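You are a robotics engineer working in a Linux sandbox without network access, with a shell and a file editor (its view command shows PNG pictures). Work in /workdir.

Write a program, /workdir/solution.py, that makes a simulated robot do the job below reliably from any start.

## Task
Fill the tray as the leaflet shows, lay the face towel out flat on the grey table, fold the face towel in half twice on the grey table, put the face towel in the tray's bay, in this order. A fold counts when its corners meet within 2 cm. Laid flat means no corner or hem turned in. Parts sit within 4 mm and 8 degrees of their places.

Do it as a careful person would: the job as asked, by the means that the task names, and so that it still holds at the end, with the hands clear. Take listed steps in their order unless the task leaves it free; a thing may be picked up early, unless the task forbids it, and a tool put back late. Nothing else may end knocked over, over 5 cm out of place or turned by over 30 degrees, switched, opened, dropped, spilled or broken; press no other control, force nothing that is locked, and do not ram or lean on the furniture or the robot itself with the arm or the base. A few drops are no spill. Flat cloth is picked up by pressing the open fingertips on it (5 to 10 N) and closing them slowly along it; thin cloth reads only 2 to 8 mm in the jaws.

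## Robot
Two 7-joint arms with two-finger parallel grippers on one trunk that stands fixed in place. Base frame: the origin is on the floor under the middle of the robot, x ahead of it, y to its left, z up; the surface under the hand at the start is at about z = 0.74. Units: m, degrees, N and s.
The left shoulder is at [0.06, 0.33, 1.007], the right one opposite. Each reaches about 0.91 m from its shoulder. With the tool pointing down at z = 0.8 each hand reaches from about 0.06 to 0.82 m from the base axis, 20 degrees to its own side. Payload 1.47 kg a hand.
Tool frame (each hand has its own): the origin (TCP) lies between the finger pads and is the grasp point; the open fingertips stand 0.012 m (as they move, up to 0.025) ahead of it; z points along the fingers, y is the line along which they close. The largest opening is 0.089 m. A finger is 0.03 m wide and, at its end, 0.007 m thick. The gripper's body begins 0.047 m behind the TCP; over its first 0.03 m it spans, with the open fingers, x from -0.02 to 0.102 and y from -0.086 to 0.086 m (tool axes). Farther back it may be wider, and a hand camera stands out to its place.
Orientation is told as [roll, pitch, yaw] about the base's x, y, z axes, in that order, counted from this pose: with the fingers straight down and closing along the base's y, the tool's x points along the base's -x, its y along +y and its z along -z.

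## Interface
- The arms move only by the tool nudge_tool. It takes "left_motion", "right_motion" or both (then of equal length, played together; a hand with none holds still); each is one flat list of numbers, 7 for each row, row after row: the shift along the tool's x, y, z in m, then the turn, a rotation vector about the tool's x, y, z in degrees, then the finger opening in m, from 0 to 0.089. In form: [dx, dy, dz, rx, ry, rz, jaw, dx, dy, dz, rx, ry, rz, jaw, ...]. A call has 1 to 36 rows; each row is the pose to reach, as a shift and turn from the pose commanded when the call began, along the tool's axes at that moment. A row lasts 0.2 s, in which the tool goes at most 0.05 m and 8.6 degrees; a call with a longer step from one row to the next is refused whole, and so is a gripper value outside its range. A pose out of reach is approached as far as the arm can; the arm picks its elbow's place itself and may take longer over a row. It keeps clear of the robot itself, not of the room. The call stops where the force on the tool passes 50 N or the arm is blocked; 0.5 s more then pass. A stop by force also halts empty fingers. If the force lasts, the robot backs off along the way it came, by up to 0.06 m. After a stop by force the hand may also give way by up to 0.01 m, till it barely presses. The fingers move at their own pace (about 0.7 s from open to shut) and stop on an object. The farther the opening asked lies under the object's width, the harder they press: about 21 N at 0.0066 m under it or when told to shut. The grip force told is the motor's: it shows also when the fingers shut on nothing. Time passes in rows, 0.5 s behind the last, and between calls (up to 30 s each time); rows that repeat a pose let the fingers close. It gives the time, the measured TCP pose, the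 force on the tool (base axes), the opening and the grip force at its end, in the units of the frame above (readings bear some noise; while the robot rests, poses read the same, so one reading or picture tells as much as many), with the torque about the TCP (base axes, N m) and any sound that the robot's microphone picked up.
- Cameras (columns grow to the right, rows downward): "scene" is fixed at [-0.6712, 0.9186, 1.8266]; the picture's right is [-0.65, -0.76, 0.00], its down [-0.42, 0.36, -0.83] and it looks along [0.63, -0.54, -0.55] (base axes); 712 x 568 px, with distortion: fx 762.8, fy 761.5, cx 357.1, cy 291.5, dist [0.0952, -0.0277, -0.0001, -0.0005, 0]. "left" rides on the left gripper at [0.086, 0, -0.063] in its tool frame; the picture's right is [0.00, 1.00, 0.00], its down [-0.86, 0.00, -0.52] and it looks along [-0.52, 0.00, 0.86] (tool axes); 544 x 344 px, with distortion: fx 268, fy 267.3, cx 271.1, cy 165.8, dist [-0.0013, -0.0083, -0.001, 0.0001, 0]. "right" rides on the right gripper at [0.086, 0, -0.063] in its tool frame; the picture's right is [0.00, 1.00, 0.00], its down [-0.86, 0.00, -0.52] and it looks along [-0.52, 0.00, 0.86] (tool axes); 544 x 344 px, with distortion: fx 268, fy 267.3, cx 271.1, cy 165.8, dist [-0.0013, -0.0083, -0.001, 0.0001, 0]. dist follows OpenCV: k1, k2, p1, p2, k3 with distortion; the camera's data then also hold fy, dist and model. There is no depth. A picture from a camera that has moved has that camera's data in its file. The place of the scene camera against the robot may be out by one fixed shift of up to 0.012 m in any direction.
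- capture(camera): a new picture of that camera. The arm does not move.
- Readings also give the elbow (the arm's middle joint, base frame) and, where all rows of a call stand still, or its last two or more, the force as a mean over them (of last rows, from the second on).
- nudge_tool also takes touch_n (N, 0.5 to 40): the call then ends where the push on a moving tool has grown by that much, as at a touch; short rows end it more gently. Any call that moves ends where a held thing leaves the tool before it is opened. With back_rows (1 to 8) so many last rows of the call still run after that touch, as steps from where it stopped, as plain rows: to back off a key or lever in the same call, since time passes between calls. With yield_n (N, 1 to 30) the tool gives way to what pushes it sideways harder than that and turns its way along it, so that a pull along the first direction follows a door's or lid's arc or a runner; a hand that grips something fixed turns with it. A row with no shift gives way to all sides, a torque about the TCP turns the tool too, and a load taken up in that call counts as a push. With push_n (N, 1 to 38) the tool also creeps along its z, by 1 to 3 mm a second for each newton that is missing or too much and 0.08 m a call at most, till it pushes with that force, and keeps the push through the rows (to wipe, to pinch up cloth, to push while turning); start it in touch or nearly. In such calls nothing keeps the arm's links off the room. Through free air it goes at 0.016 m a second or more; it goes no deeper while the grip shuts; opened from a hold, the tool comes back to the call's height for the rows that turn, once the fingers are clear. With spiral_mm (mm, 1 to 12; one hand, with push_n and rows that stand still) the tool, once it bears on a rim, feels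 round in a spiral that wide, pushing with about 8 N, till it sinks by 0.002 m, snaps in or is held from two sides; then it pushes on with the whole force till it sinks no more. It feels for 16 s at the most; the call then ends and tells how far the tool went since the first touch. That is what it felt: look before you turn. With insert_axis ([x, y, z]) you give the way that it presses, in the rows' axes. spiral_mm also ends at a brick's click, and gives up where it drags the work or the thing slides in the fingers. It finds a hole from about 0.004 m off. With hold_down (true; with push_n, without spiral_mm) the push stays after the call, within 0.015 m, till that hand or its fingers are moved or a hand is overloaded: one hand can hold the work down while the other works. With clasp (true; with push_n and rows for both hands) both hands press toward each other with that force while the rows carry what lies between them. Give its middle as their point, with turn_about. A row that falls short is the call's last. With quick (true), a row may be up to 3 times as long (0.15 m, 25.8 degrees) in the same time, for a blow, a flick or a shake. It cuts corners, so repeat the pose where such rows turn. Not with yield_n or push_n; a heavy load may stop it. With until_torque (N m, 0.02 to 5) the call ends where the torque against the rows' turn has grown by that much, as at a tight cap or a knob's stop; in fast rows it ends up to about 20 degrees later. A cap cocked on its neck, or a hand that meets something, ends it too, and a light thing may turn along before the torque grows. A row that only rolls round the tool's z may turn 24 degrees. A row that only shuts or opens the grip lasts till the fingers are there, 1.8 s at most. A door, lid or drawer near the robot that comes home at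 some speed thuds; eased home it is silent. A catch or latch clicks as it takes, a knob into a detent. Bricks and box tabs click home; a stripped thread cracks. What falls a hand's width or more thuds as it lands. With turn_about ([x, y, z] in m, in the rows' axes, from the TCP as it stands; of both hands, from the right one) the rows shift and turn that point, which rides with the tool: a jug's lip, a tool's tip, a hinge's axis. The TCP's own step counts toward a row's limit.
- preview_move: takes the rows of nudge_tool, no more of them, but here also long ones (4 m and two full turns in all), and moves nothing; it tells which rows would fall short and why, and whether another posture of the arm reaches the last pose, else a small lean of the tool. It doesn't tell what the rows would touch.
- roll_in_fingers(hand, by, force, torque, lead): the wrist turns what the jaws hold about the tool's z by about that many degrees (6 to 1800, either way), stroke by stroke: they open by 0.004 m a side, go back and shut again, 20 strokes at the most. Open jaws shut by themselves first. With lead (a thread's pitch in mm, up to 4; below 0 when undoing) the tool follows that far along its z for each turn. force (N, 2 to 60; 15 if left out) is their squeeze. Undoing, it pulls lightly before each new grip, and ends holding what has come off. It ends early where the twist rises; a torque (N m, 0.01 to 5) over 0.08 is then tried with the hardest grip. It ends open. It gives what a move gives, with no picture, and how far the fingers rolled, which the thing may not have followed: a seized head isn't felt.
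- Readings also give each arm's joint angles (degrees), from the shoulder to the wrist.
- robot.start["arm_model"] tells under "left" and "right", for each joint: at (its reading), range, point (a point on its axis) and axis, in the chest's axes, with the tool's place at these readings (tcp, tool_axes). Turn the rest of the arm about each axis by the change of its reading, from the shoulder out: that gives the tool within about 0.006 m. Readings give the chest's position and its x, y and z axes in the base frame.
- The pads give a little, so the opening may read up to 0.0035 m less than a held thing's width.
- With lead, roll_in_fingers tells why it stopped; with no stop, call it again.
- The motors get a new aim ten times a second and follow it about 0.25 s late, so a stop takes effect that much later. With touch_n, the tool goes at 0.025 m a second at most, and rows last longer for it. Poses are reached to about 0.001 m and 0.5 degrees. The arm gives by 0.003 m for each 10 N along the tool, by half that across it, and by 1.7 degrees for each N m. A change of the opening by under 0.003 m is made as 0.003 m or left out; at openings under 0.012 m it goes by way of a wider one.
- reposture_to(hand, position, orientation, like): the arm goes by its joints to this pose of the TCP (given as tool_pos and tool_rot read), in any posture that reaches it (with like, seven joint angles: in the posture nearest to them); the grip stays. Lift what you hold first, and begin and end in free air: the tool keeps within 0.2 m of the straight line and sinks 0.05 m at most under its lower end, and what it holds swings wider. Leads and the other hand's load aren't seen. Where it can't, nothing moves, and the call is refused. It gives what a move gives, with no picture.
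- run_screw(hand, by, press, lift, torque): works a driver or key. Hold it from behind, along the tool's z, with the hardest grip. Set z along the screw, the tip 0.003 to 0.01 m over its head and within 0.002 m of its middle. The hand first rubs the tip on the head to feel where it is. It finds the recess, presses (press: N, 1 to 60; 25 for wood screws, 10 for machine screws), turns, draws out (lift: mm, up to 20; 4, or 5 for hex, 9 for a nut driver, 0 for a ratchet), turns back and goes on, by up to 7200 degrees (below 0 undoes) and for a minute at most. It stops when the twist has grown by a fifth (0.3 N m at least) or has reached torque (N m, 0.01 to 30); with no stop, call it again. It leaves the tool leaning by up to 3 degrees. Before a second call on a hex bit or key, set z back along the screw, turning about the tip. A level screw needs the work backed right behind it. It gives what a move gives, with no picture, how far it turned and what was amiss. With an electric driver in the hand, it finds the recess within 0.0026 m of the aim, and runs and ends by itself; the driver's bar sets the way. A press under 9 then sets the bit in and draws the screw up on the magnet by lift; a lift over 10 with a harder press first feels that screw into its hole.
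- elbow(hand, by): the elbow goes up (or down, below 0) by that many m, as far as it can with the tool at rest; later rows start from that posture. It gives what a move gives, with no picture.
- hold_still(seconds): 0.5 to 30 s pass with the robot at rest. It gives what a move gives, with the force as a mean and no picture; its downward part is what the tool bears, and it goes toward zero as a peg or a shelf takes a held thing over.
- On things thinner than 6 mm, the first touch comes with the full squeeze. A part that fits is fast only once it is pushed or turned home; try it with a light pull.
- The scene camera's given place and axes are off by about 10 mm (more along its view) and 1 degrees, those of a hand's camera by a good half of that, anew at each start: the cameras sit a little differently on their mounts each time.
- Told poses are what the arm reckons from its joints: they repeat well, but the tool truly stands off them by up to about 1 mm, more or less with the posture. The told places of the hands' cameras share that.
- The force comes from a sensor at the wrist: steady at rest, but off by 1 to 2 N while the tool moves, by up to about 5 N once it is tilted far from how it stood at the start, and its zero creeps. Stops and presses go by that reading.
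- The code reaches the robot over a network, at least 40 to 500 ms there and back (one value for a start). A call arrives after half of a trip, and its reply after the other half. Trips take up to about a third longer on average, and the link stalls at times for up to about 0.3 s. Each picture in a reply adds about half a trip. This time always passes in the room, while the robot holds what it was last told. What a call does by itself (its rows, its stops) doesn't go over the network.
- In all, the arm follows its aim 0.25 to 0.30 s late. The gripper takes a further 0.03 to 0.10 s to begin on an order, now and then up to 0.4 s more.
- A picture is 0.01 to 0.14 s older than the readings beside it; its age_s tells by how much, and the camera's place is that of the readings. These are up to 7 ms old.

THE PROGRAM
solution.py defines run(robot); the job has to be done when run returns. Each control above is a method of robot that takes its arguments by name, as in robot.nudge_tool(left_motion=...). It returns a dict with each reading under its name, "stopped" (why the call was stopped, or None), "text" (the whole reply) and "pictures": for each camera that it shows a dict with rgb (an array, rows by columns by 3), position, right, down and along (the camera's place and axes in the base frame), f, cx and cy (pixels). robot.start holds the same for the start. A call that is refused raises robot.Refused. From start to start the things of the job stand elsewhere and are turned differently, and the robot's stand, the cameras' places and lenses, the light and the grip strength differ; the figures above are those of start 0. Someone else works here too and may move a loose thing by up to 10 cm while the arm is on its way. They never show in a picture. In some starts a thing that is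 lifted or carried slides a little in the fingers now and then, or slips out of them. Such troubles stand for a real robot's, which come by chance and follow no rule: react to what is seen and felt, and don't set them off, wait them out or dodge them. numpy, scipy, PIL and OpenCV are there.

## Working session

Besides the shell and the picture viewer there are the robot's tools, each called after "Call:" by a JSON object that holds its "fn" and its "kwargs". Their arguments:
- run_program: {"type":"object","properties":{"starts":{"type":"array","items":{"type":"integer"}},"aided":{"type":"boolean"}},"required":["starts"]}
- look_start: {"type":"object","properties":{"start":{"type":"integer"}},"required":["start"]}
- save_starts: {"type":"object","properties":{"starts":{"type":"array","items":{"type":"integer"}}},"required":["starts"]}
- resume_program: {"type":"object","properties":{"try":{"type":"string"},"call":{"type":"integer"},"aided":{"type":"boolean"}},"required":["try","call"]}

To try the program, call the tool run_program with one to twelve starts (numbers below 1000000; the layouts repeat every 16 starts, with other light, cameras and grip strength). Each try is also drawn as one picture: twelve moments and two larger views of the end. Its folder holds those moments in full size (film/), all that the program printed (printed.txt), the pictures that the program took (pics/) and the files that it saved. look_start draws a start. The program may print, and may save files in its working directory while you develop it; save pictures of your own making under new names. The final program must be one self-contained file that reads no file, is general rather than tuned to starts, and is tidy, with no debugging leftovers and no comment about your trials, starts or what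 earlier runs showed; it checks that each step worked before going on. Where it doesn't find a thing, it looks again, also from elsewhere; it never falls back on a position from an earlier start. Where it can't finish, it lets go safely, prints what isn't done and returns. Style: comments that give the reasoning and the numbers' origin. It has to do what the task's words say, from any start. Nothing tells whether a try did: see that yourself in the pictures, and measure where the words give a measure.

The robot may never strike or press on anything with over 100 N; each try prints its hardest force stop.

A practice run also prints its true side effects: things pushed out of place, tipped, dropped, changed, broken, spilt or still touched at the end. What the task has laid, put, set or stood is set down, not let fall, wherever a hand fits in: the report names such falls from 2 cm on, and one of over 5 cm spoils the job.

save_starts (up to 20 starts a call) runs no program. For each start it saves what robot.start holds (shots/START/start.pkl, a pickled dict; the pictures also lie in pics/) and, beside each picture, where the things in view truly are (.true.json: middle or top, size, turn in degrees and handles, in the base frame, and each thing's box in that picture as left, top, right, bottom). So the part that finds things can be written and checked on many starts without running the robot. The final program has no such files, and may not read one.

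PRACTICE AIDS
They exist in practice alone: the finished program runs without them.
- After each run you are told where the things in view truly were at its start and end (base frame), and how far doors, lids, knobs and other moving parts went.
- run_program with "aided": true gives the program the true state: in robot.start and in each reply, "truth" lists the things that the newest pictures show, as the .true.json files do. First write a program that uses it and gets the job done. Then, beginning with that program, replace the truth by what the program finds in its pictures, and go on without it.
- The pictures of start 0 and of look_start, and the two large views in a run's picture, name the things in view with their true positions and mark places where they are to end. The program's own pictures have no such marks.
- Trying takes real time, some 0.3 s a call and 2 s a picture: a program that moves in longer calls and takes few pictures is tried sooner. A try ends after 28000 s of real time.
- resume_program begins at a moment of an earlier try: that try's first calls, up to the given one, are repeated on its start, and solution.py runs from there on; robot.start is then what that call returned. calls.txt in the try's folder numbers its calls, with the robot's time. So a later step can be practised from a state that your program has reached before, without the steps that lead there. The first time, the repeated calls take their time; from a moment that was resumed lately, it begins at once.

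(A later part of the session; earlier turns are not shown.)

View /workdir/tmp/leaf.png

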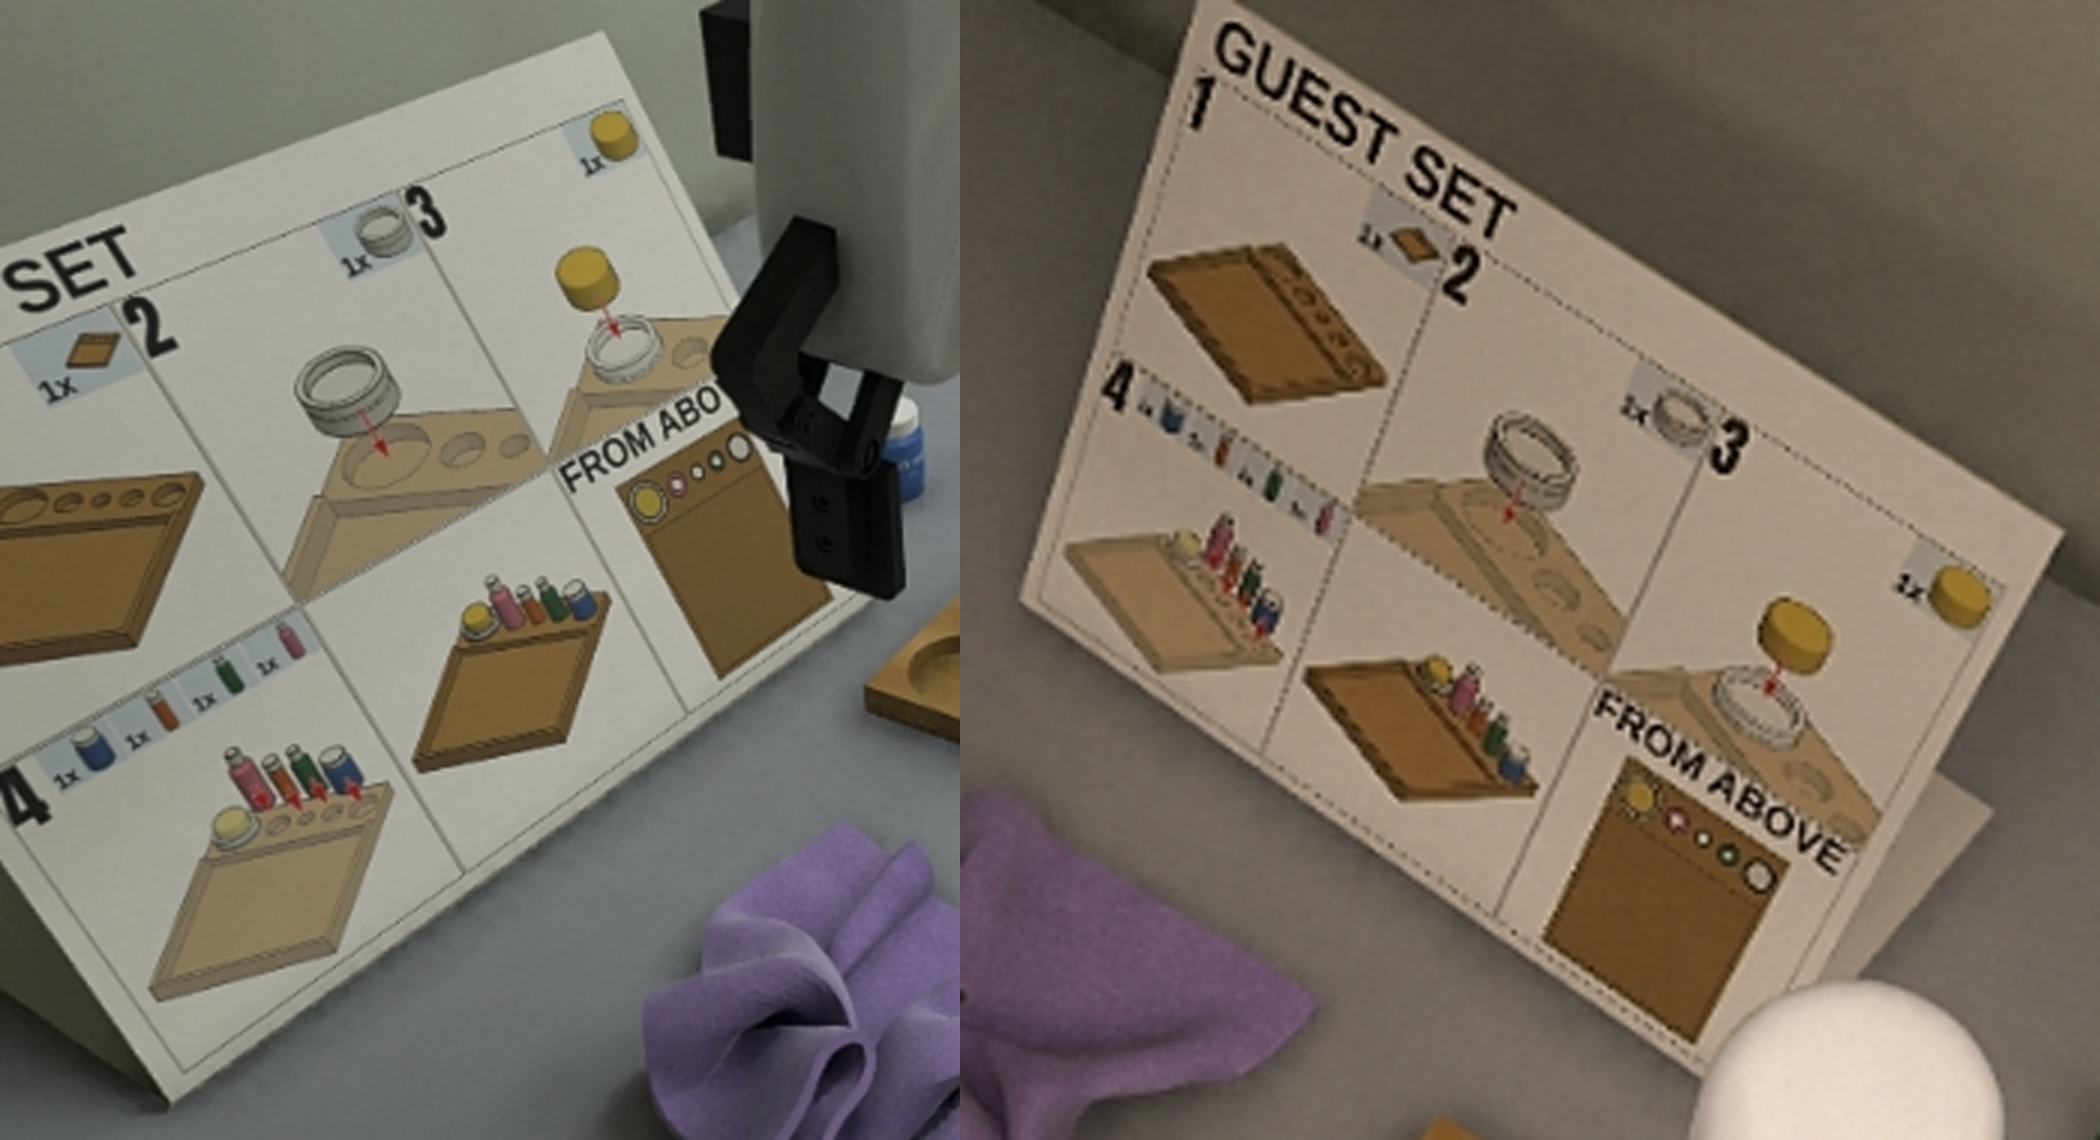

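```bash
cd /workdir; python3 -c "
import json,pickle, numpy as np
for i in range(16):
    d={}
    for c in ['scene','left','right']:
        for t in json.load(open(f'shots/{i}/pics/000_{c}.true.json'))['things']: d[t['name']]=t
    s=pickle.load(open(f'shots/{i}/start.pkl','rb'))
    T=np.array(d['grey table']['top'])
    tr=d.get('guest tray'); lf=d.get('leaflet')
    print(i,'table',T[:2],'edge x %.3f'%(T[0]-.36),'bay',d['tray\'s bay']['top'][:2],d['tray\'s bay']['yaw'],'leaf',lf and lf['centre'][:2],lf and lf['yaw'],'towel',d['face towel']['centre'][:2], np.round(np.array(d['face towel']['centre'])-T,3)[:2], 'cam',s['pictures']['scene']['position'].round(2))
    if i>7: print('     ',[ (n.split()[1], d[n]['centre'][:2], round(float(np.hypot(d[n]['centre'][0]-.06,d[n]['centre'][1]+.33)),2)) for n in ['small soap dish','bath foam bottle','lip balm stick','body oil bottle','foot soak jar','round guest soap']])
"
python3 -c "
import cv2, numpy as np
rows=[]
for g in range(4):
    rows.append(np.hstack([cv2.imread(f'shots/{i}/pics/000_{c}.png') for i in (g*2+1,g*2+2) for c in ('right','left')]))
cv2.imwrite('tmp/hand.png',np.vstack(rows))
"
```

```text
0 table [0.57  0.109] edge x 0.210 bay [0.361, -0.117] 90.0 leaf [0.727, 0.175] -86.0 towel [0.396, 0.225] [-0.174  0.116] cam [-0.67  0.92  1.83]
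1 table [0.62  0.109] edge x 0.260 bay [0.411, -0.117] 90.0 leaf [0.806, 0.139] -97.0 towel [0.505, 0.151] [-0.115  0.042] cam [0.25 0.68 1.36]
2 table [0.67  0.009] edge x 0.310 bay [0.461, -0.216] 90.0 leaf [0.803, 0.013] -96.0 towel [0.498, 0.092] [-0.172  0.083] cam [0.18 0.52 1.32]
3 table [0.67  0.109] edge x 0.310 bay [0.461, -0.116] 90.0 leaf None None towel [0.582, 0.253] [-0.088  0.144] cam [ 0.36 -0.71  1.46]
4 table [0.62  0.059] edge x 0.260 bay [0.411, -0.167] 90.0 leaf None None towel [0.489, 0.144] [-0.131  0.085] cam [ 0.05 -0.37  2.09]
5 table [0.62  0.059] edge x 0.260 bay [0.411, -0.167] 90.0 leaf None None towel [0.446, 0.145] [-0.174  0.086] cam [ 0.   -1.08  2.15]
6 table [0.77  0.159] edge x 0.410 bay [0.561, -0.066] 90.0 leaf None None towel [0.633, 0.264] [-0.137  0.105] cam [0.07 0.53 1.98]
7 table [0.72  0.059] edge x 0.360 bay [0.511, -0.166] 90.0 leaf None None towel [0.612, 0.215] [-0.108  0.156] cam [ 0.05 -1.41  1.95]
8 table [0.72  0.059] edge x 0.360 bay [0.511, -0.166] 90.0 leaf None None towel [0.535, 0.157] [-0.185  0.098] cam [0.38 0.64 1.4 ]
      [('soap', [0.508, -0.367], 0.45), ('foam', [0.632, -0.387], 0.57), ('balm', [0.434, -0.393], 0.38), ('oil', [0.822, -0.356], 0.76), ('soak', [0.596, -0.321], 0.54), ('guest', [0.453, -0.487], 0.42)]
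9 table [0.72  0.059] edge x 0.360 bay [0.511, -0.166] 90.0 leaf None None towel [0.631, 0.222] [-0.089  0.163] cam [ 0.32 -0.86  1.55]
      [('soap', [0.433, -0.368], 0.37), ('foam', [0.602, -0.513], 0.57), ('balm', [0.594, -0.439], 0.55), ('oil', [0.72, -0.326], 0.66), ('soak', [0.854, -0.282], 0.8), ('guest', [0.81, -0.409], 0.75)]
10 table [0.62  0.059] edge x 0.260 bay [0.411, -0.167] 90.0 leaf None None towel [0.495, 0.142] [-0.125  0.083] cam [ 0.25 -0.71  1.69]
      [('soap', [0.359, -0.419], 0.31), ('foam', [0.69, -0.374], 0.63), ('balm', [0.522, -0.485], 0.49), ('oil', [0.319, -0.318], 0.26), ('soak', [0.669, -0.308], 0.61), ('guest', [0.61, -0.394], 0.55)]
11 table [0.62  0.109] edge x 0.260 bay [0.411, -0.117] 90.0 leaf [0.813, 0.098] -101.0 towel [0.488, 0.254] [-0.132  0.145] cam [0.37 0.69 1.46]
      [('soap', [0.299, -0.304], 0.24), ('foam', [0.335, -0.394], 0.28), ('balm', [0.627, -0.083], 0.62), ('oil', [0.41, -0.317], 0.35), ('soak', [0.539, -0.342], 0.48), ('guest', [0.478, -0.281], 0.42)]
12 table [ 0.62  -0.041] edge x 0.260 bay [0.411, -0.267] 90.0 leaf [0.788, -0.074] -81.0 towel [0.507, 0.048] [-0.113  0.089] cam [-0.12  0.19  1.41]
      [('soap', [0.449, -0.489], 0.42), ('foam', [0.477, -0.58], 0.49), ('balm', [0.389, -0.558], 0.4), ('oil', [0.37, -0.476], 0.34), ('soak', [0.682, -0.385], 0.62), ('guest', [0.62, -0.423], 0.57)]
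13 table [0.67  0.058] edge x 0.310 bay [0.461, -0.167] 90.0 leaf [0.864, 0.033] -77.0 towel [0.575, 0.2] [-0.095  0.142] cam [ 0.19 -1.56  1.79]
      [('soap', [0.404, -0.351], 0.34), ('foam', [0.773, -0.231], 0.72), ('balm', [0.595, -0.341], 0.54), ('oil', [0.779, -0.376], 0.72), ('soak', [0.426, -0.503], 0.4), ('guest', [0.57, -0.437], 0.52)]
14 table [0.62  0.059] edge x 0.260 bay [0.411, -0.167] 90.0 leaf [0.75, 0.045] -92.0 towel [0.491, 0.204] [-0.129  0.145] cam [0.19 0.66 1.34]
      [('soap', [0.513, -0.412], 0.46), ('foam', [0.419, -0.378], 0.36), ('balm', [0.78, -0.339], 0.72), ('oil', [0.438, -0.324], 0.38), ('soak', [0.412, -0.434], 0.37), ('guest', [0.663, -0.281], 0.6)]
15 table [0.72  0.159] edge x 0.360 bay [0.511, -0.066] 90.0 leaf None None towel [0.601, 0.304] [-0.119  0.145] cam [0.49 0.63 1.51]
      [('soap', [0.478, -0.232], 0.43), ('foam', [0.737, -0.329], 0.68), ('balm', [0.7, -0.274], 0.64), ('oil', [0.734, -0.127], 0.7), ('soak', [0.697, -0.428], 0.64), ('guest', [0.54, -0.308], 0.48)]
```

View /workdir/tmp/hand.png

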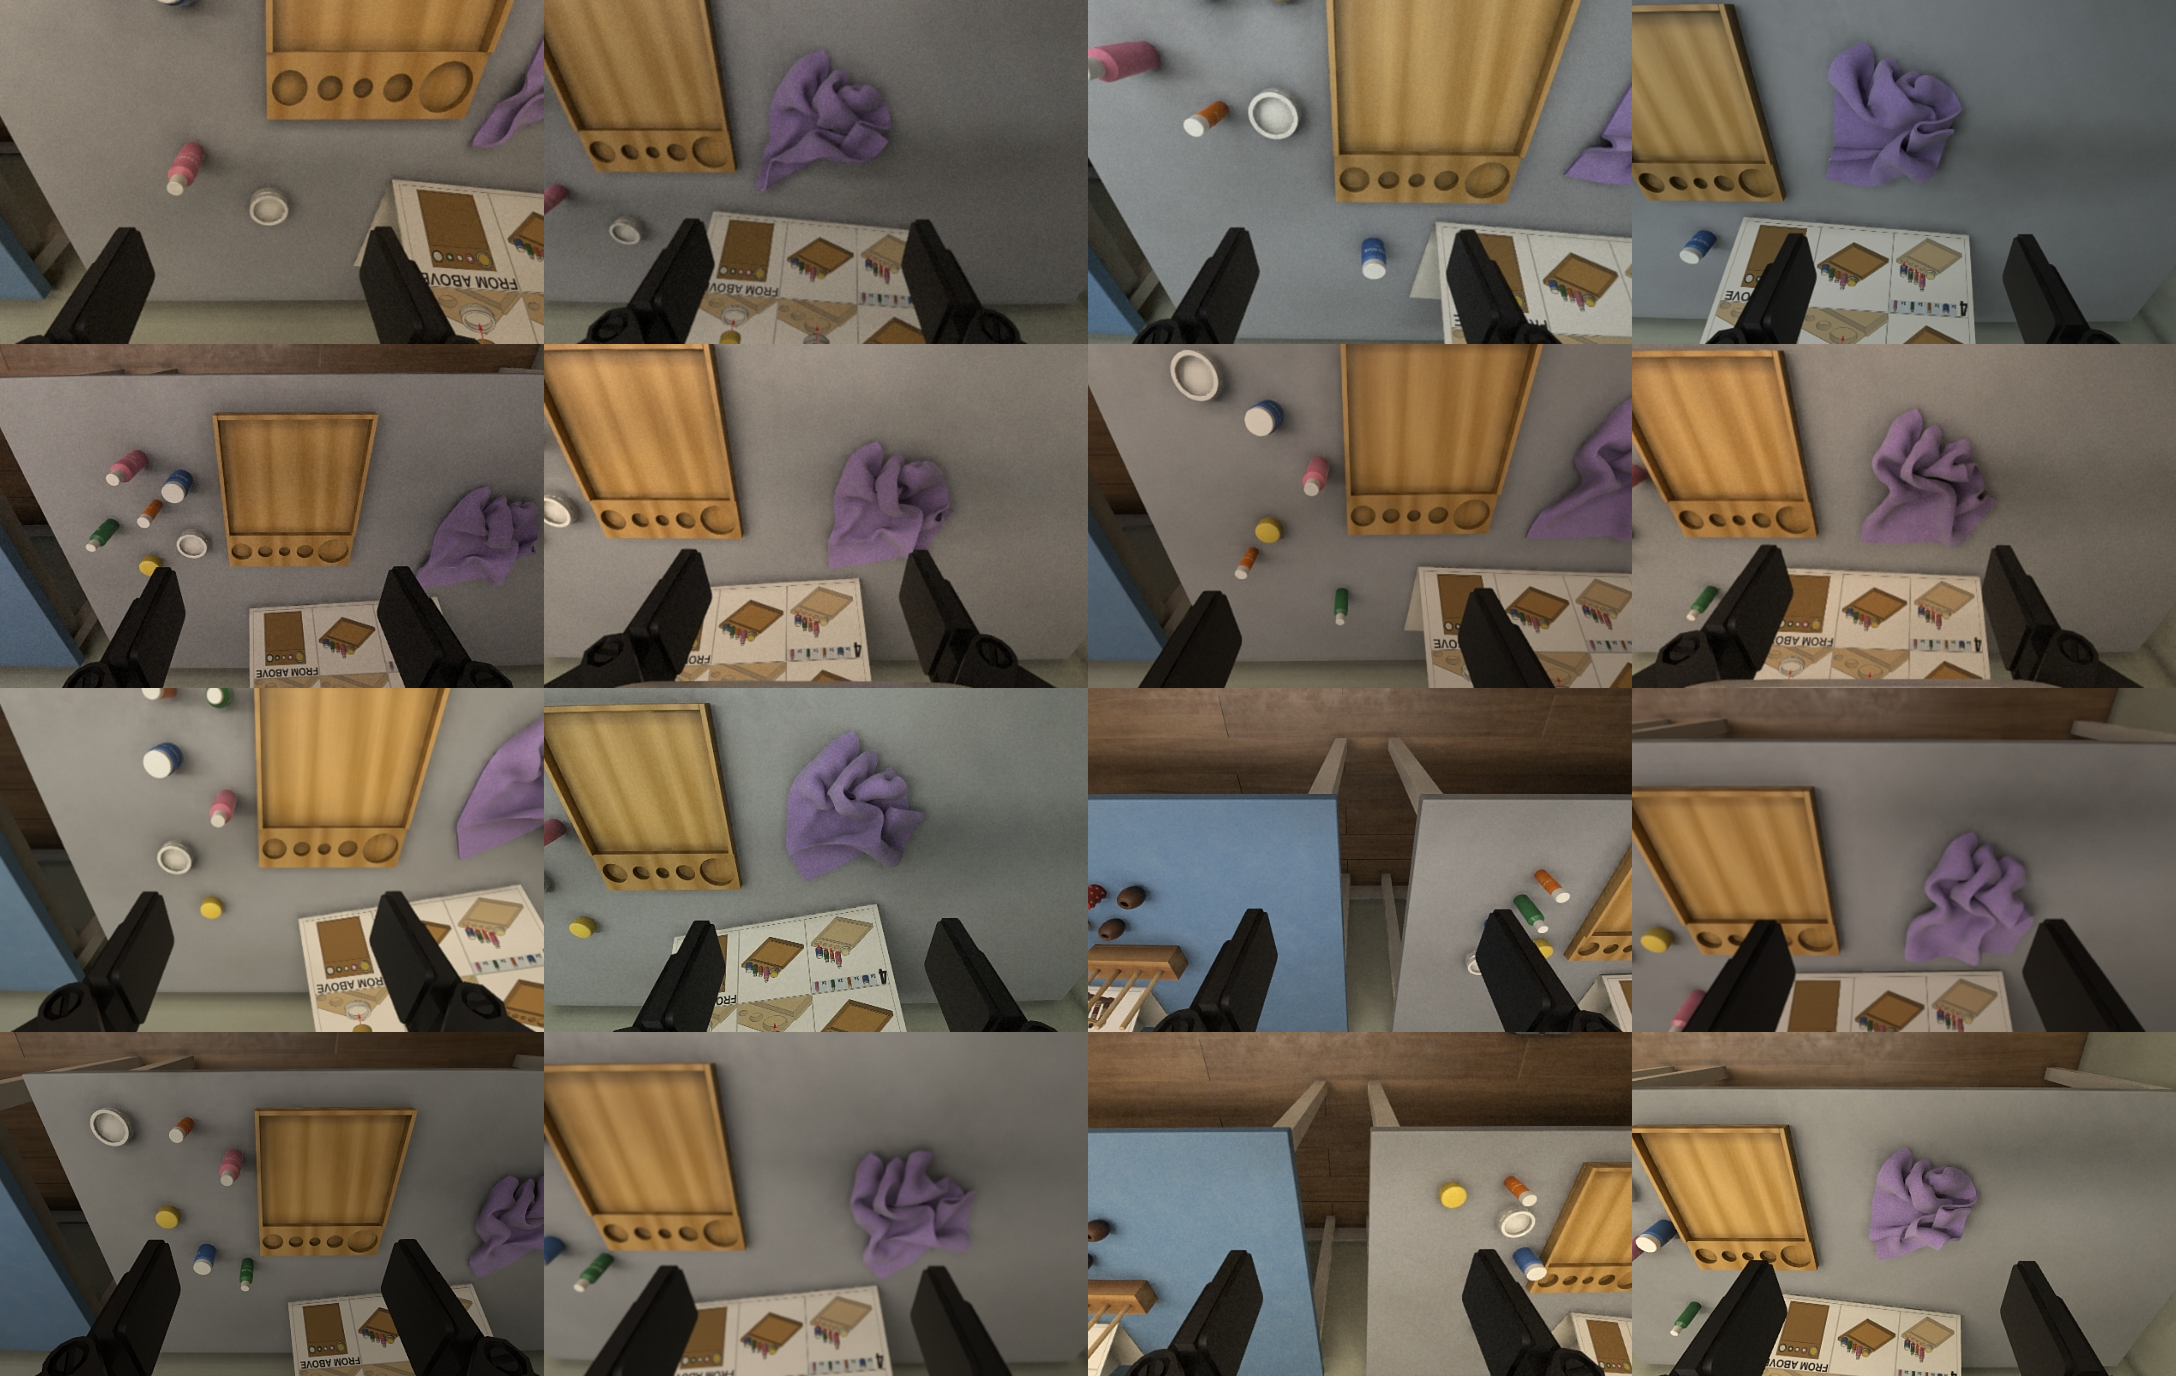

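```bash
mkdir -p /workdir/dev && cd /workdir && cat > dev/base.py <<'EOF'
import numpy as np, cv2, time, pickle, os
from scipy.spatial.transform import Rotation as Rot, Slerp
R0 = np.diag([-1., 1., -1.])
def rpy(r=0,p=0,y=0): return Rot.from_euler('xyz',[r,p,y],degrees=True).as_matrix()@R0
def ori(yaw, tilt=0., toward=0.):
    a=np.radians(toward); ax=np.array([np.sin(a),-np.cos(a),0.])
    return Rot.from_rotvec(ax*np.radians(tilt)).as_matrix()@rpy(0,0,yaw)
class Bot:
    def __init__(s, robot):
        s.r=robot; s.last=robot.start; s.jaw={h:min(.089,robot.start[h+'_width']) for h in('left','right')}
        s.n=0
    def pose(s,h):
        return np.array(s.last[h+'_tool_pos']), rpy(*s.last[h+'_tool_rot'])
    def call(s,name,**k):
        t=time.time(); o=getattr(s.r,name)(**k); s.n+=1
        if 'left_tool_pos' in o: s.last=o
        if o.get('stopped'): print('  stopped:',o['stopped'])
        return o
    def rows(s,h,path):
        p0,Ra=s.pose(h); out=[]
        for p,R,j in path:
            out+=list(Ra.T@(p-p0))+list(Rot.from_matrix(Ra.T@R).as_rotvec(degrees=True))+[float(j)]
        return [float(v) for v in out]
    def move(s,left=None,right=None,step=.04,dstep=8.,**k):
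        W={h:w for h,w in(('left',left),('right',right)) if w is not None}
        W={h:(w if isinstance(w,list) else [w]) for h,w in W.items()}
        cur={h:(*s.pose(h),s.jaw[h]) for h in W}; P={h:[] for h in W}
        for i in range(len(next(iter(W.values())))):
            nx={}; n=1
            for h in W:
                w=list(W[h][i])+[None]*3
                nx[h]=tuple(cur[h][q] if w[q] is None else (np.array(w[q],float) if q<2 else w[q]) for q in range(3))
                n=max(n,int(np.ceil(np.linalg.norm(nx[h][0]-cur[h][0])/step)),int(np.ceil(Rot.from_matrix(cur[h][1].T@nx[h][1]).magnitude()*57.3/dstep)))
            for h in W:
                a,b=cur[h],nx[h]; rv=Rot.from_matrix(a[1].T@b[1]).as_rotvec()
                for q in range(1,n+1):
                    f=q/n; P[h].append((a[0]+f*(b[0]-a[0]),a[1]@Rot.from_rotvec(rv*f).as_matrix(),a[2]+f*(b[2]-a[2])))
            cur=nx
        N=len(next(iter(P.values())))
        for i in range(0,N,20 if k.get('split',1) and N>36 else 36):
            m=20 if N>36 else 36
            o=s.call('nudge_tool',**{h+'_motion':s.rows(h,P[h][i:i+m]) for h in W},**k)
            for h in W: s.jaw[h]=P[h][i:i+m][-1][2]
            if o.get('stopped'): break
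        return o
    def cap(s,c): return s.call('capture',camera=c)
    def truth(s,o=None):
        o=o or s.last
        return {t['name']:t for t in (o['truth']['things'] if isinstance(o['truth'],dict) else o['truth'])}
EOF
cat > dev/e1.py <<'EOF'
def run(robot):
    b=Bot(robot)
    print(os.getcwd(), os.listdir('.'), os.path.exists('/workdir/dev/base.py'))
    T=b.truth(); print(T.keys())
    bay=np.array(T["tray's bay"]['top']); tw=T['face towel']
    t0=time.time()
    o=b.move(right=([bay[0]+.14,bay[1],.93],ori(-90)), left=([.35,.4,1.05],ori(30)))
    print(o['text']); print(o.keys(), o['pictures'].keys(), time.time()-t0); t0=time.time()
    o=b.cap('right'); print(o['text']); print(o.keys(), time.time()-t0); t0=time.time()
    o=b.move(right=([bay[0]+.14,bay[1],.86],ori(-90)))
    o=b.cap('right')
    o=b.move(right=([.35,-.3,1.05],ori(-30)))
    c=np.array(tw['own_corners']); print(c)
    i=np.argmax(c[:,0]); k=c[i]; d=np.array(tw['centre'])-k; d[2]=0; d/=np.linalg.norm(d)
    g=k+d*.025
    yaw=np.degrees(np.arctan2(d[1],d[0]))-90
    print(yaw)
    o=b.move(left=([g[0],g[1],.85],ori(yaw),.05)); b.cap('left')
    o=b.move(left=([g[0],g[1],.775],))
    o=b.move(left=([g[0],g[1],.74],),touch_n=3,step=.005); print(o['text'],time.time()-t0); t0=time.time()
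    b.cap('left')
    rows=[]
    for j in np.linspace(.045,0,10): rows+=[0,0,0,0,0,0,float(j)]
    o=b.call('nudge_tool',left_motion=rows,push_n=7); b.jaw['left']=0; print(o['text'],time.time()-t0); t0=time.time()
    b.cap('left'); b.cap('scene')
    o=b.move(left=([g[0],g[1],.85],),step=.02); print(o['text']); b.cap('left'); b.cap('scene')
    o=b.move(left=([g[0]-.15,g[1]+.05,1.2],),step=.03); print(o['text'],time.time()-t0); b.cap('left'); o=b.cap('scene'); print(b.truth(o)['face towel'])
    b.cap('right')
EOF
cat dev/base.py dev/e1.py > solution.py
```

```text
(no output)
```

Call:
{"fn": "run_program", "kwargs": {"starts": [1], "aided": true}}

```text
start 1: the program ran to its end; ended at 31 s after 20 calls; force stops 0; side effects: gt towel is still touched; picture: runs/002_start1/film.png
truly, at the start (base frame, m): small soap dish middle [0.73, -0.233, 0.751], turned 152.0 degrees; bath foam bottle middle [0.642, -0.333, 0.782], turned -134.0 degrees; lip balm stick middle [0.431, -0.398, 0.771], turned -15.0 degrees; body oil bottle middle [0.346, -0.281, 0.776], turned -133.0 degrees; foot soak jar middle [0.454, -0.317, 0.766], turned -40.0 degrees; round guest soap middle [0.371, -0.397, 0.751], turned 55.0 degrees; face towel middle [0.505, 0.151, 0.761], its own corners [[0.489, 0.205, 0.743], [0.401, 0.146, 0.743], [0.629, 0.029, 0.753], [0.518, 0.242, 0.783]], 31% lying open; grey table top [0.62, 0.109, 0.74], turned 90.0 degrees; tray's bay top [0.411, -0.117, 0.746], turned 90.0 degrees; guest tray middle [0.445, -0.116, 0.751], turned -90.0 degrees; leaflet middle [0.806, 0.139, 0.873], turned -97.0 degrees
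truly, at the end (base frame, m): small soap dish middle [0.73, -0.233, 0.751], turned 152.0 degrees; bath foam bottle middle [0.642, -0.333, 0.782], turned -134.0 degrees; lip balm stick middle [0.431, -0.398, 0.771], turned -15.0 degrees; body oil bottle middle [0.346, -0.281, 0.776], turned -133.0 degrees; foot soak jar middle [0.454, -0.317, 0.766], turned -40.0 degrees; round guest soap middle [0.371, -0.397, 0.751], turned 55.0 degrees; face towel middle [0.472, 0.105, 0.98], its own corners [[0.476, 0.15, 0.782], [0.433, 0.06, 0.91], [0.463, 0.095, 1.174], [0.501, 0.061, 0.931]], 16% lying open; grey table top [0.62, 0.109, 0.74], turned 90.0 degrees; tray's bay top [0.411, -0.117, 0.746], turned 90.0 degrees; guest tray middle [0.445, -0.116, 0.751], turned -90.0 degrees

left_gripper_force: 10.4
left_joint angles: [47.3, 45.8, -25.5, 88.3, 23.3, 51.0, -120.9]
left_elbow: [0.2419, 0.167, 1.1771]
right_tool_pos: [0.3494, -0.301, 1.0499]
right_tool_rot: [0.2, 0.2, -30.1]
right_ft_force: [0.0, 0.2, -0.4]
right_mean force: [0.14, 0.17, -0.18]
right_wrist_torque: [-0.02, 0.01, 0.01]
right_width: 0.0888
right_gripper_force: 0.0
right_joint angles: [-107.3, 57.8, 139.3, 133.1, -33.5, 95.8, -105.8]
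right_elbow: [0.0249, -0.557, 1.197]
left joints allow a turn about the tool's z of: [90.0, -310.0]
chest position: [-0.0001, 0.0001, 1.0069]
chest axes: [[1.0, 0.0, 0.0002], [0.0, 1.0, 0.0], [-0.0002, 0.0, 1.0]] 20.512441635131836
t: 26.3
left_tool_pos: [0.6105, 0.047, 0.8456]
left_tool_rot: [0.0, 0.0, 45.3]
left_ft_force: [0.3, -0.4, -0.4]
left_wrist_torque: [0.05, 0.06, -0.01]
left_width: 0.006
left_gripper_force: 6.8
left_joint angles: [47.6, 38.8, -26.7, 86.8, 19.1, 59.0, -118.6]
left_elbow: [0.2261, 0.1827, 1.2062]
right_tool_pos: [0.3495, -0.3009, 1.0498]
right_tool_rot: [0.2, 0.2, -30.1]
right_ft_force: [0.0, 0.0, -0.2]
right_wrist_torque: [0.0, 0.0, 0.0]
right_width: 0.0888
right_gripper_force: 0.0
right_joint angles: [-107.3, 57.7, 139.2, 133.1, -33.5, 95.8, -105.8]
right_elbow: [0.0249, -0.557, 1.197]
left joints allow a turn about the tool's z of: [70.0, -310.0]
chest position: [-0.0, 0.0001, 1.0069]
chest axes: [[1.0, 0.0, 0.0], [0.0, 1.0, 0.0], [0.0, 0.0, 1.0]]
t: 30.1
left_tool_pos: [0.4605, 0.0955, 1.1998]
left_tool_rot: [0.0, -0.1, 45.3]
left_ft_force: [-0.4, -0.4, -0.5]
left_wrist_torque: [0.06, -0.04, -0.01]
left_width: 0.006
left_gripper_force: 7.3
left_joint angles: [56.5, 4.0, -28.1, 73.7, 1.9, 102.7, -105.8]
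left_elbow: [0.118, 0.2882, 1.2959]
right_tool_pos: [0.3496, -0.3009, 1.0498]
right_tool_rot: [0.2, 0.2, -30.1]
right_ft_force: [0.0, 0.4, 0.1]
right_wrist_torque: [-0.05, 0.0, 0.0]
right_width: 0.0888
right_gripper_force: 0.1
right_joint angles: [-107.3, 57.7, 139.2, 133.1, -33.5, 95.8, -105.8]
right_elbow: [0.0249, -0.556, 1.1969]
left joints allow a turn about the tool's z of: [70.0, -280.0]
chest position: [-0.0, 0.0001, 1.0069]
chest axes: [[1.0, 0.0, 0.0], [0.0, 1.0, 0.0], [0.0, 0.0, 1.0]] 16.84292769432068
{'name': 'face towel', 'centre': [0.473, 0.104, 0.98], 'corners': [[0.427, 0.053, 0.911], [0.509, 0.034, 0.901], [0.548, 0.125, 0.845], [0.401, 0.15, 0.876]], 'top_z': 1.189, 'own_corners': [[0.493, 0.152, 0.782], [0.427, 0.053, 0.911], [0.463, 0.095, 1.174], [0.492, 0.055, 0.93]], 'lies_open': 0.17}
```

```bash
cd /workdir; ls runs runs/002_start1 runs/002_start1/*/; cat runs/002_start1/calls.txt; grep -v -E "^(right|left)_(joint|elbow|wrist)|^chest" runs/002_start1/printed.txt | head -70
```

```text
runs:
002_start1

runs/002_start1:
calls.txt
film
film.png
pics
printed.txt
solution.py

runs/002_start1/film/:
00_0s.png
01_6s.png
02_6s.png
03_12s.png
04_24s.png
05_24s.png
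06_25s.png
07_25s.png
08_27s.png
09_31s.png
10_31s.png
11_31s.png

runs/002_start1/pics/:
000_left.json
000_left.png
000_right.json
000_right.png
000_scene.json
000_scene.png
002_right.json
002_right.png
005_right.json
005_right.png
009_left.json
009_left.png
012_left.json
012_left.png
015_left.json
015_left.png
016_scene.json
016_scene.png
018_left.json
018_left.png
019_scene.json
019_scene.png
021_left.json
021_left.png
022_scene.json
022_scene.png
023_right.json
023_right.png
1 3.9 s nudge_tool
2 4.0 s capture
3 6.0 s nudge_tool
4 6.1 s capture
5 8.7 s nudge_tool
6 12.0 s nudge_tool
7 12.1 s capture
8 13.5 s nudge_tool
9 14.9 s nudge_tool
10 15.0 s capture
11 24.4 s nudge_tool
12 24.6 s capture
13 24.8 s capture
14 26.3 s nudge_tool
15 26.5 s capture
16 26.7 s capture
17 30.1 s nudge_tool
18 30.3 s capture
19 30.5 s capture
20 30.8 s capture
/workdir/runs/002_start1 ['.link', 'solution.py', 'printed.txt', 'pics'] True
dict_keys(['small soap dish', 'bath foam bottle', 'lip balm stick', 'body oil bottle', 'foot soak jar', 'round guest soap', 'face towel', 'grey table', "tray's bay", 'guest tray', 'leaflet'])
t: 3.9
left_tool_pos: [0.3502, 0.3996, 1.0499]
left_tool_rot: [0.0, 0.0, 29.9]
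left_ft_force: [-0.1, 0.0, -0.1]
left_width: 0.0888
left_gripper_force: 0.1
right_tool_pos: [0.5508, -0.1183, 0.9292]
right_tool_rot: [0.1, 0.2, -90.2]
right_ft_force: [-0.2, 0.2, -0.1]
right_width: 0.0888
right_gripper_force: 0.1
left joints allow a turn about the tool's z of: [100.0, -360.0]
right joints allow a turn about the tool's z of: [240.0, -140.0]
dict_keys(['stopped', 'text', 't', 'left_tool_pos', 'left_tool_rot', 'left_ft_force', 'left_wrist_torque', 'left_width', 'left_gripper_force', 'left_joint angles', 'left_elbow', 'right_tool_pos', 'right_tool_rot', 'right_ft_force', 'right_wrist_torque', 'right_width', 'right_gripper_force', 'right_joint angles', 'right_elbow', "left joints allow a turn about the tool's z of", "right joints allow a turn about the tool's z of", 'chest position', 'chest axes', 'truth', 'pictures']) dict_keys([]) 2.3019607067108154
taken
dict_keys(['stopped', 'text', 'taken', 'truth', 'pictures']) 1.2846760749816895
[[0.489 0.205 0.743]
 [0.401 0.146 0.743]
 [0.629 0.029 0.753]
 [0.518 0.242 0.783]]
45.46580908276499
  stopped: stopped in row 4 (left hand): the force on the tool changed by as much as was asked; the commanded pose now lies on the row's line, as far along as the tool got
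t: 14.9
left_tool_pos: [0.6111, 0.0449, 0.7701]
left_tool_rot: [0.0, -0.1, 45.6]
left_ft_force: [1.0, 0.0, 2.2]
left_width: 0.0504
left_gripper_force: 0.1
right_tool_pos: [0.3494, -0.3009, 1.0499]
right_tool_rot: [0.2, 0.2, -30.1]
right_ft_force: [0.1, 0.2, -0.2]
right_width: 0.0888
right_gripper_force: 0.0
left joints allow a turn about the tool's z of: [90.0, -310.0]
stopped in row 4 (left hand): the force on the tool changed by as much as was asked; the commanded pose now lies on the row's line, as far along as the tool got 12.735898494720459
t: 24.4
left_tool_pos: [0.6113, 0.045, 0.7715]
left_tool_rot: [-0.1, -0.2, 45.3]
left_ft_force: [-0.3, 0.3, 6.9]
left_mean force: [-0.53, 0.51, 7.26]
left_width: 0.0072
left_gripper_force: 10.4
right_tool_pos: [0.3494, -0.301, 1.0499]
right_tool_rot: [0.2, 0.2, -30.1]
right_ft_force: [0.0, 0.2, -0.4]
right_mean force: [0.14, 0.17, -0.18]
right_width: 0.0888
right_gripper_force: 0.0
left joints allow a turn about the tool's z of: [90.0, -310.0]
t: 26.3
left_tool_pos: [0.6105, 0.047, 0.8456]
left_tool_rot: [0.0, 0.0, 45.3]
left_ft_force: [0.3, -0.4, -0.4]
left_width: 0.006
left_gripper_force: 6.8
right_tool_pos: [0.3495, -0.3009, 1.0498]
right_tool_rot: [0.2, 0.2, -30.1]
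right_ft_force: [0.0, 0.0, -0.2]
right_width: 0.0888
right_gripper_force: 0.0
left joints allow a turn about the tool's z of: [70.0, -310.0]
t: 30.1
left_tool_pos: [0.4605, 0.0955, 1.1998]
left_tool_rot: [0.0, -0.1, 45.3]
left_ft_force: [-0.4, -0.4, -0.5]
left_width: 0.006
left_gripper_force: 7.3
right_tool_pos: [0.3496, -0.3009, 1.0498]
```

View /workdir/runs/002_start1/film.png

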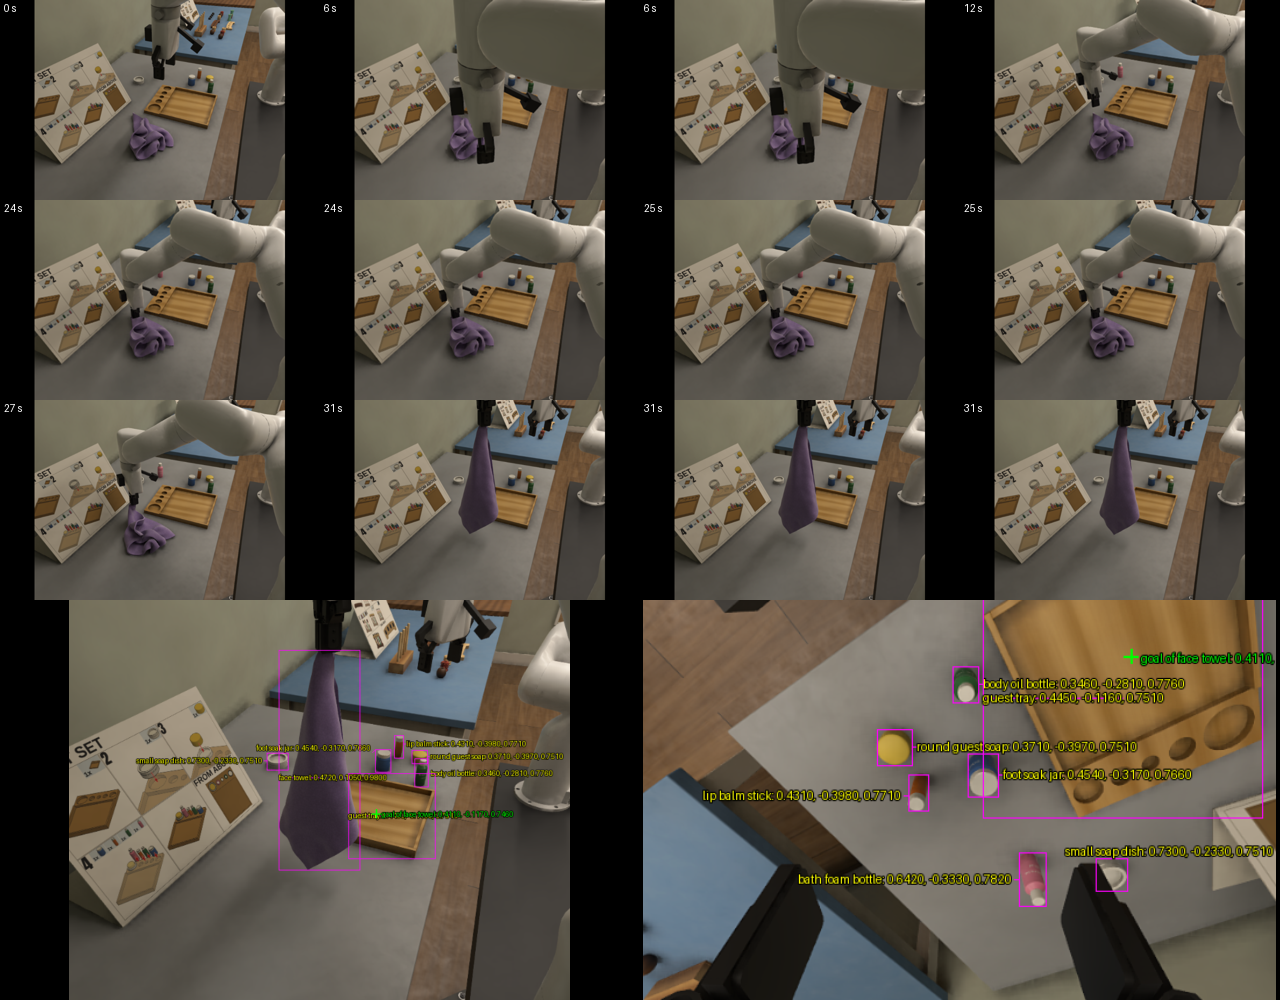

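```bash
cd /workdir; cat > dev/mont.py <<'EOF'
import sys, cv2, numpy as np, glob, os
def mont(files,out,cols=3,scale=1.0,label=True):
    ims=[]
    for f in files:
        i=cv2.imread(f) if isinstance(f,str) else f
        if scale!=1: i=cv2.resize(i,None,fx=scale,fy=scale,interpolation=cv2.INTER_AREA if scale<1 else cv2.INTER_CUBIC)
        if label and isinstance(f,str): cv2.putText(i,'/'.join(f.split('/')[-3:]).replace('/pics','').replace('.png',''),(4,14),0,.45,(0,255,255),1)
        ims.append(i)
    h=max(i.shape[0] for i in ims); w=max(i.shape[1] for i in ims)
    rows=(len(ims)+cols-1)//cols
    M=np.zeros((rows*h,cols*w,3),np.uint8)
    for k,i in enumerate(ims): M[k//cols*h:k//cols*h+i.shape[0],k%cols*w:k%cols*w+i.shape[1]]=i
    cv2.imwrite(out,M)
if __name__=='__main__':
    mont(sys.argv[4:],sys.argv[1],int(sys.argv[2]),float(sys.argv[3]))
EOF
P=runs/002_start1/pics; python3 dev/mont.py tmp/m.png 3 1.2 $P/002_right.png $P/005_right.png $P/009_left.png $P/012_left.png $P/015_left.png $P/018_left.png $P/021_left.png
```

```text
(no output)
```

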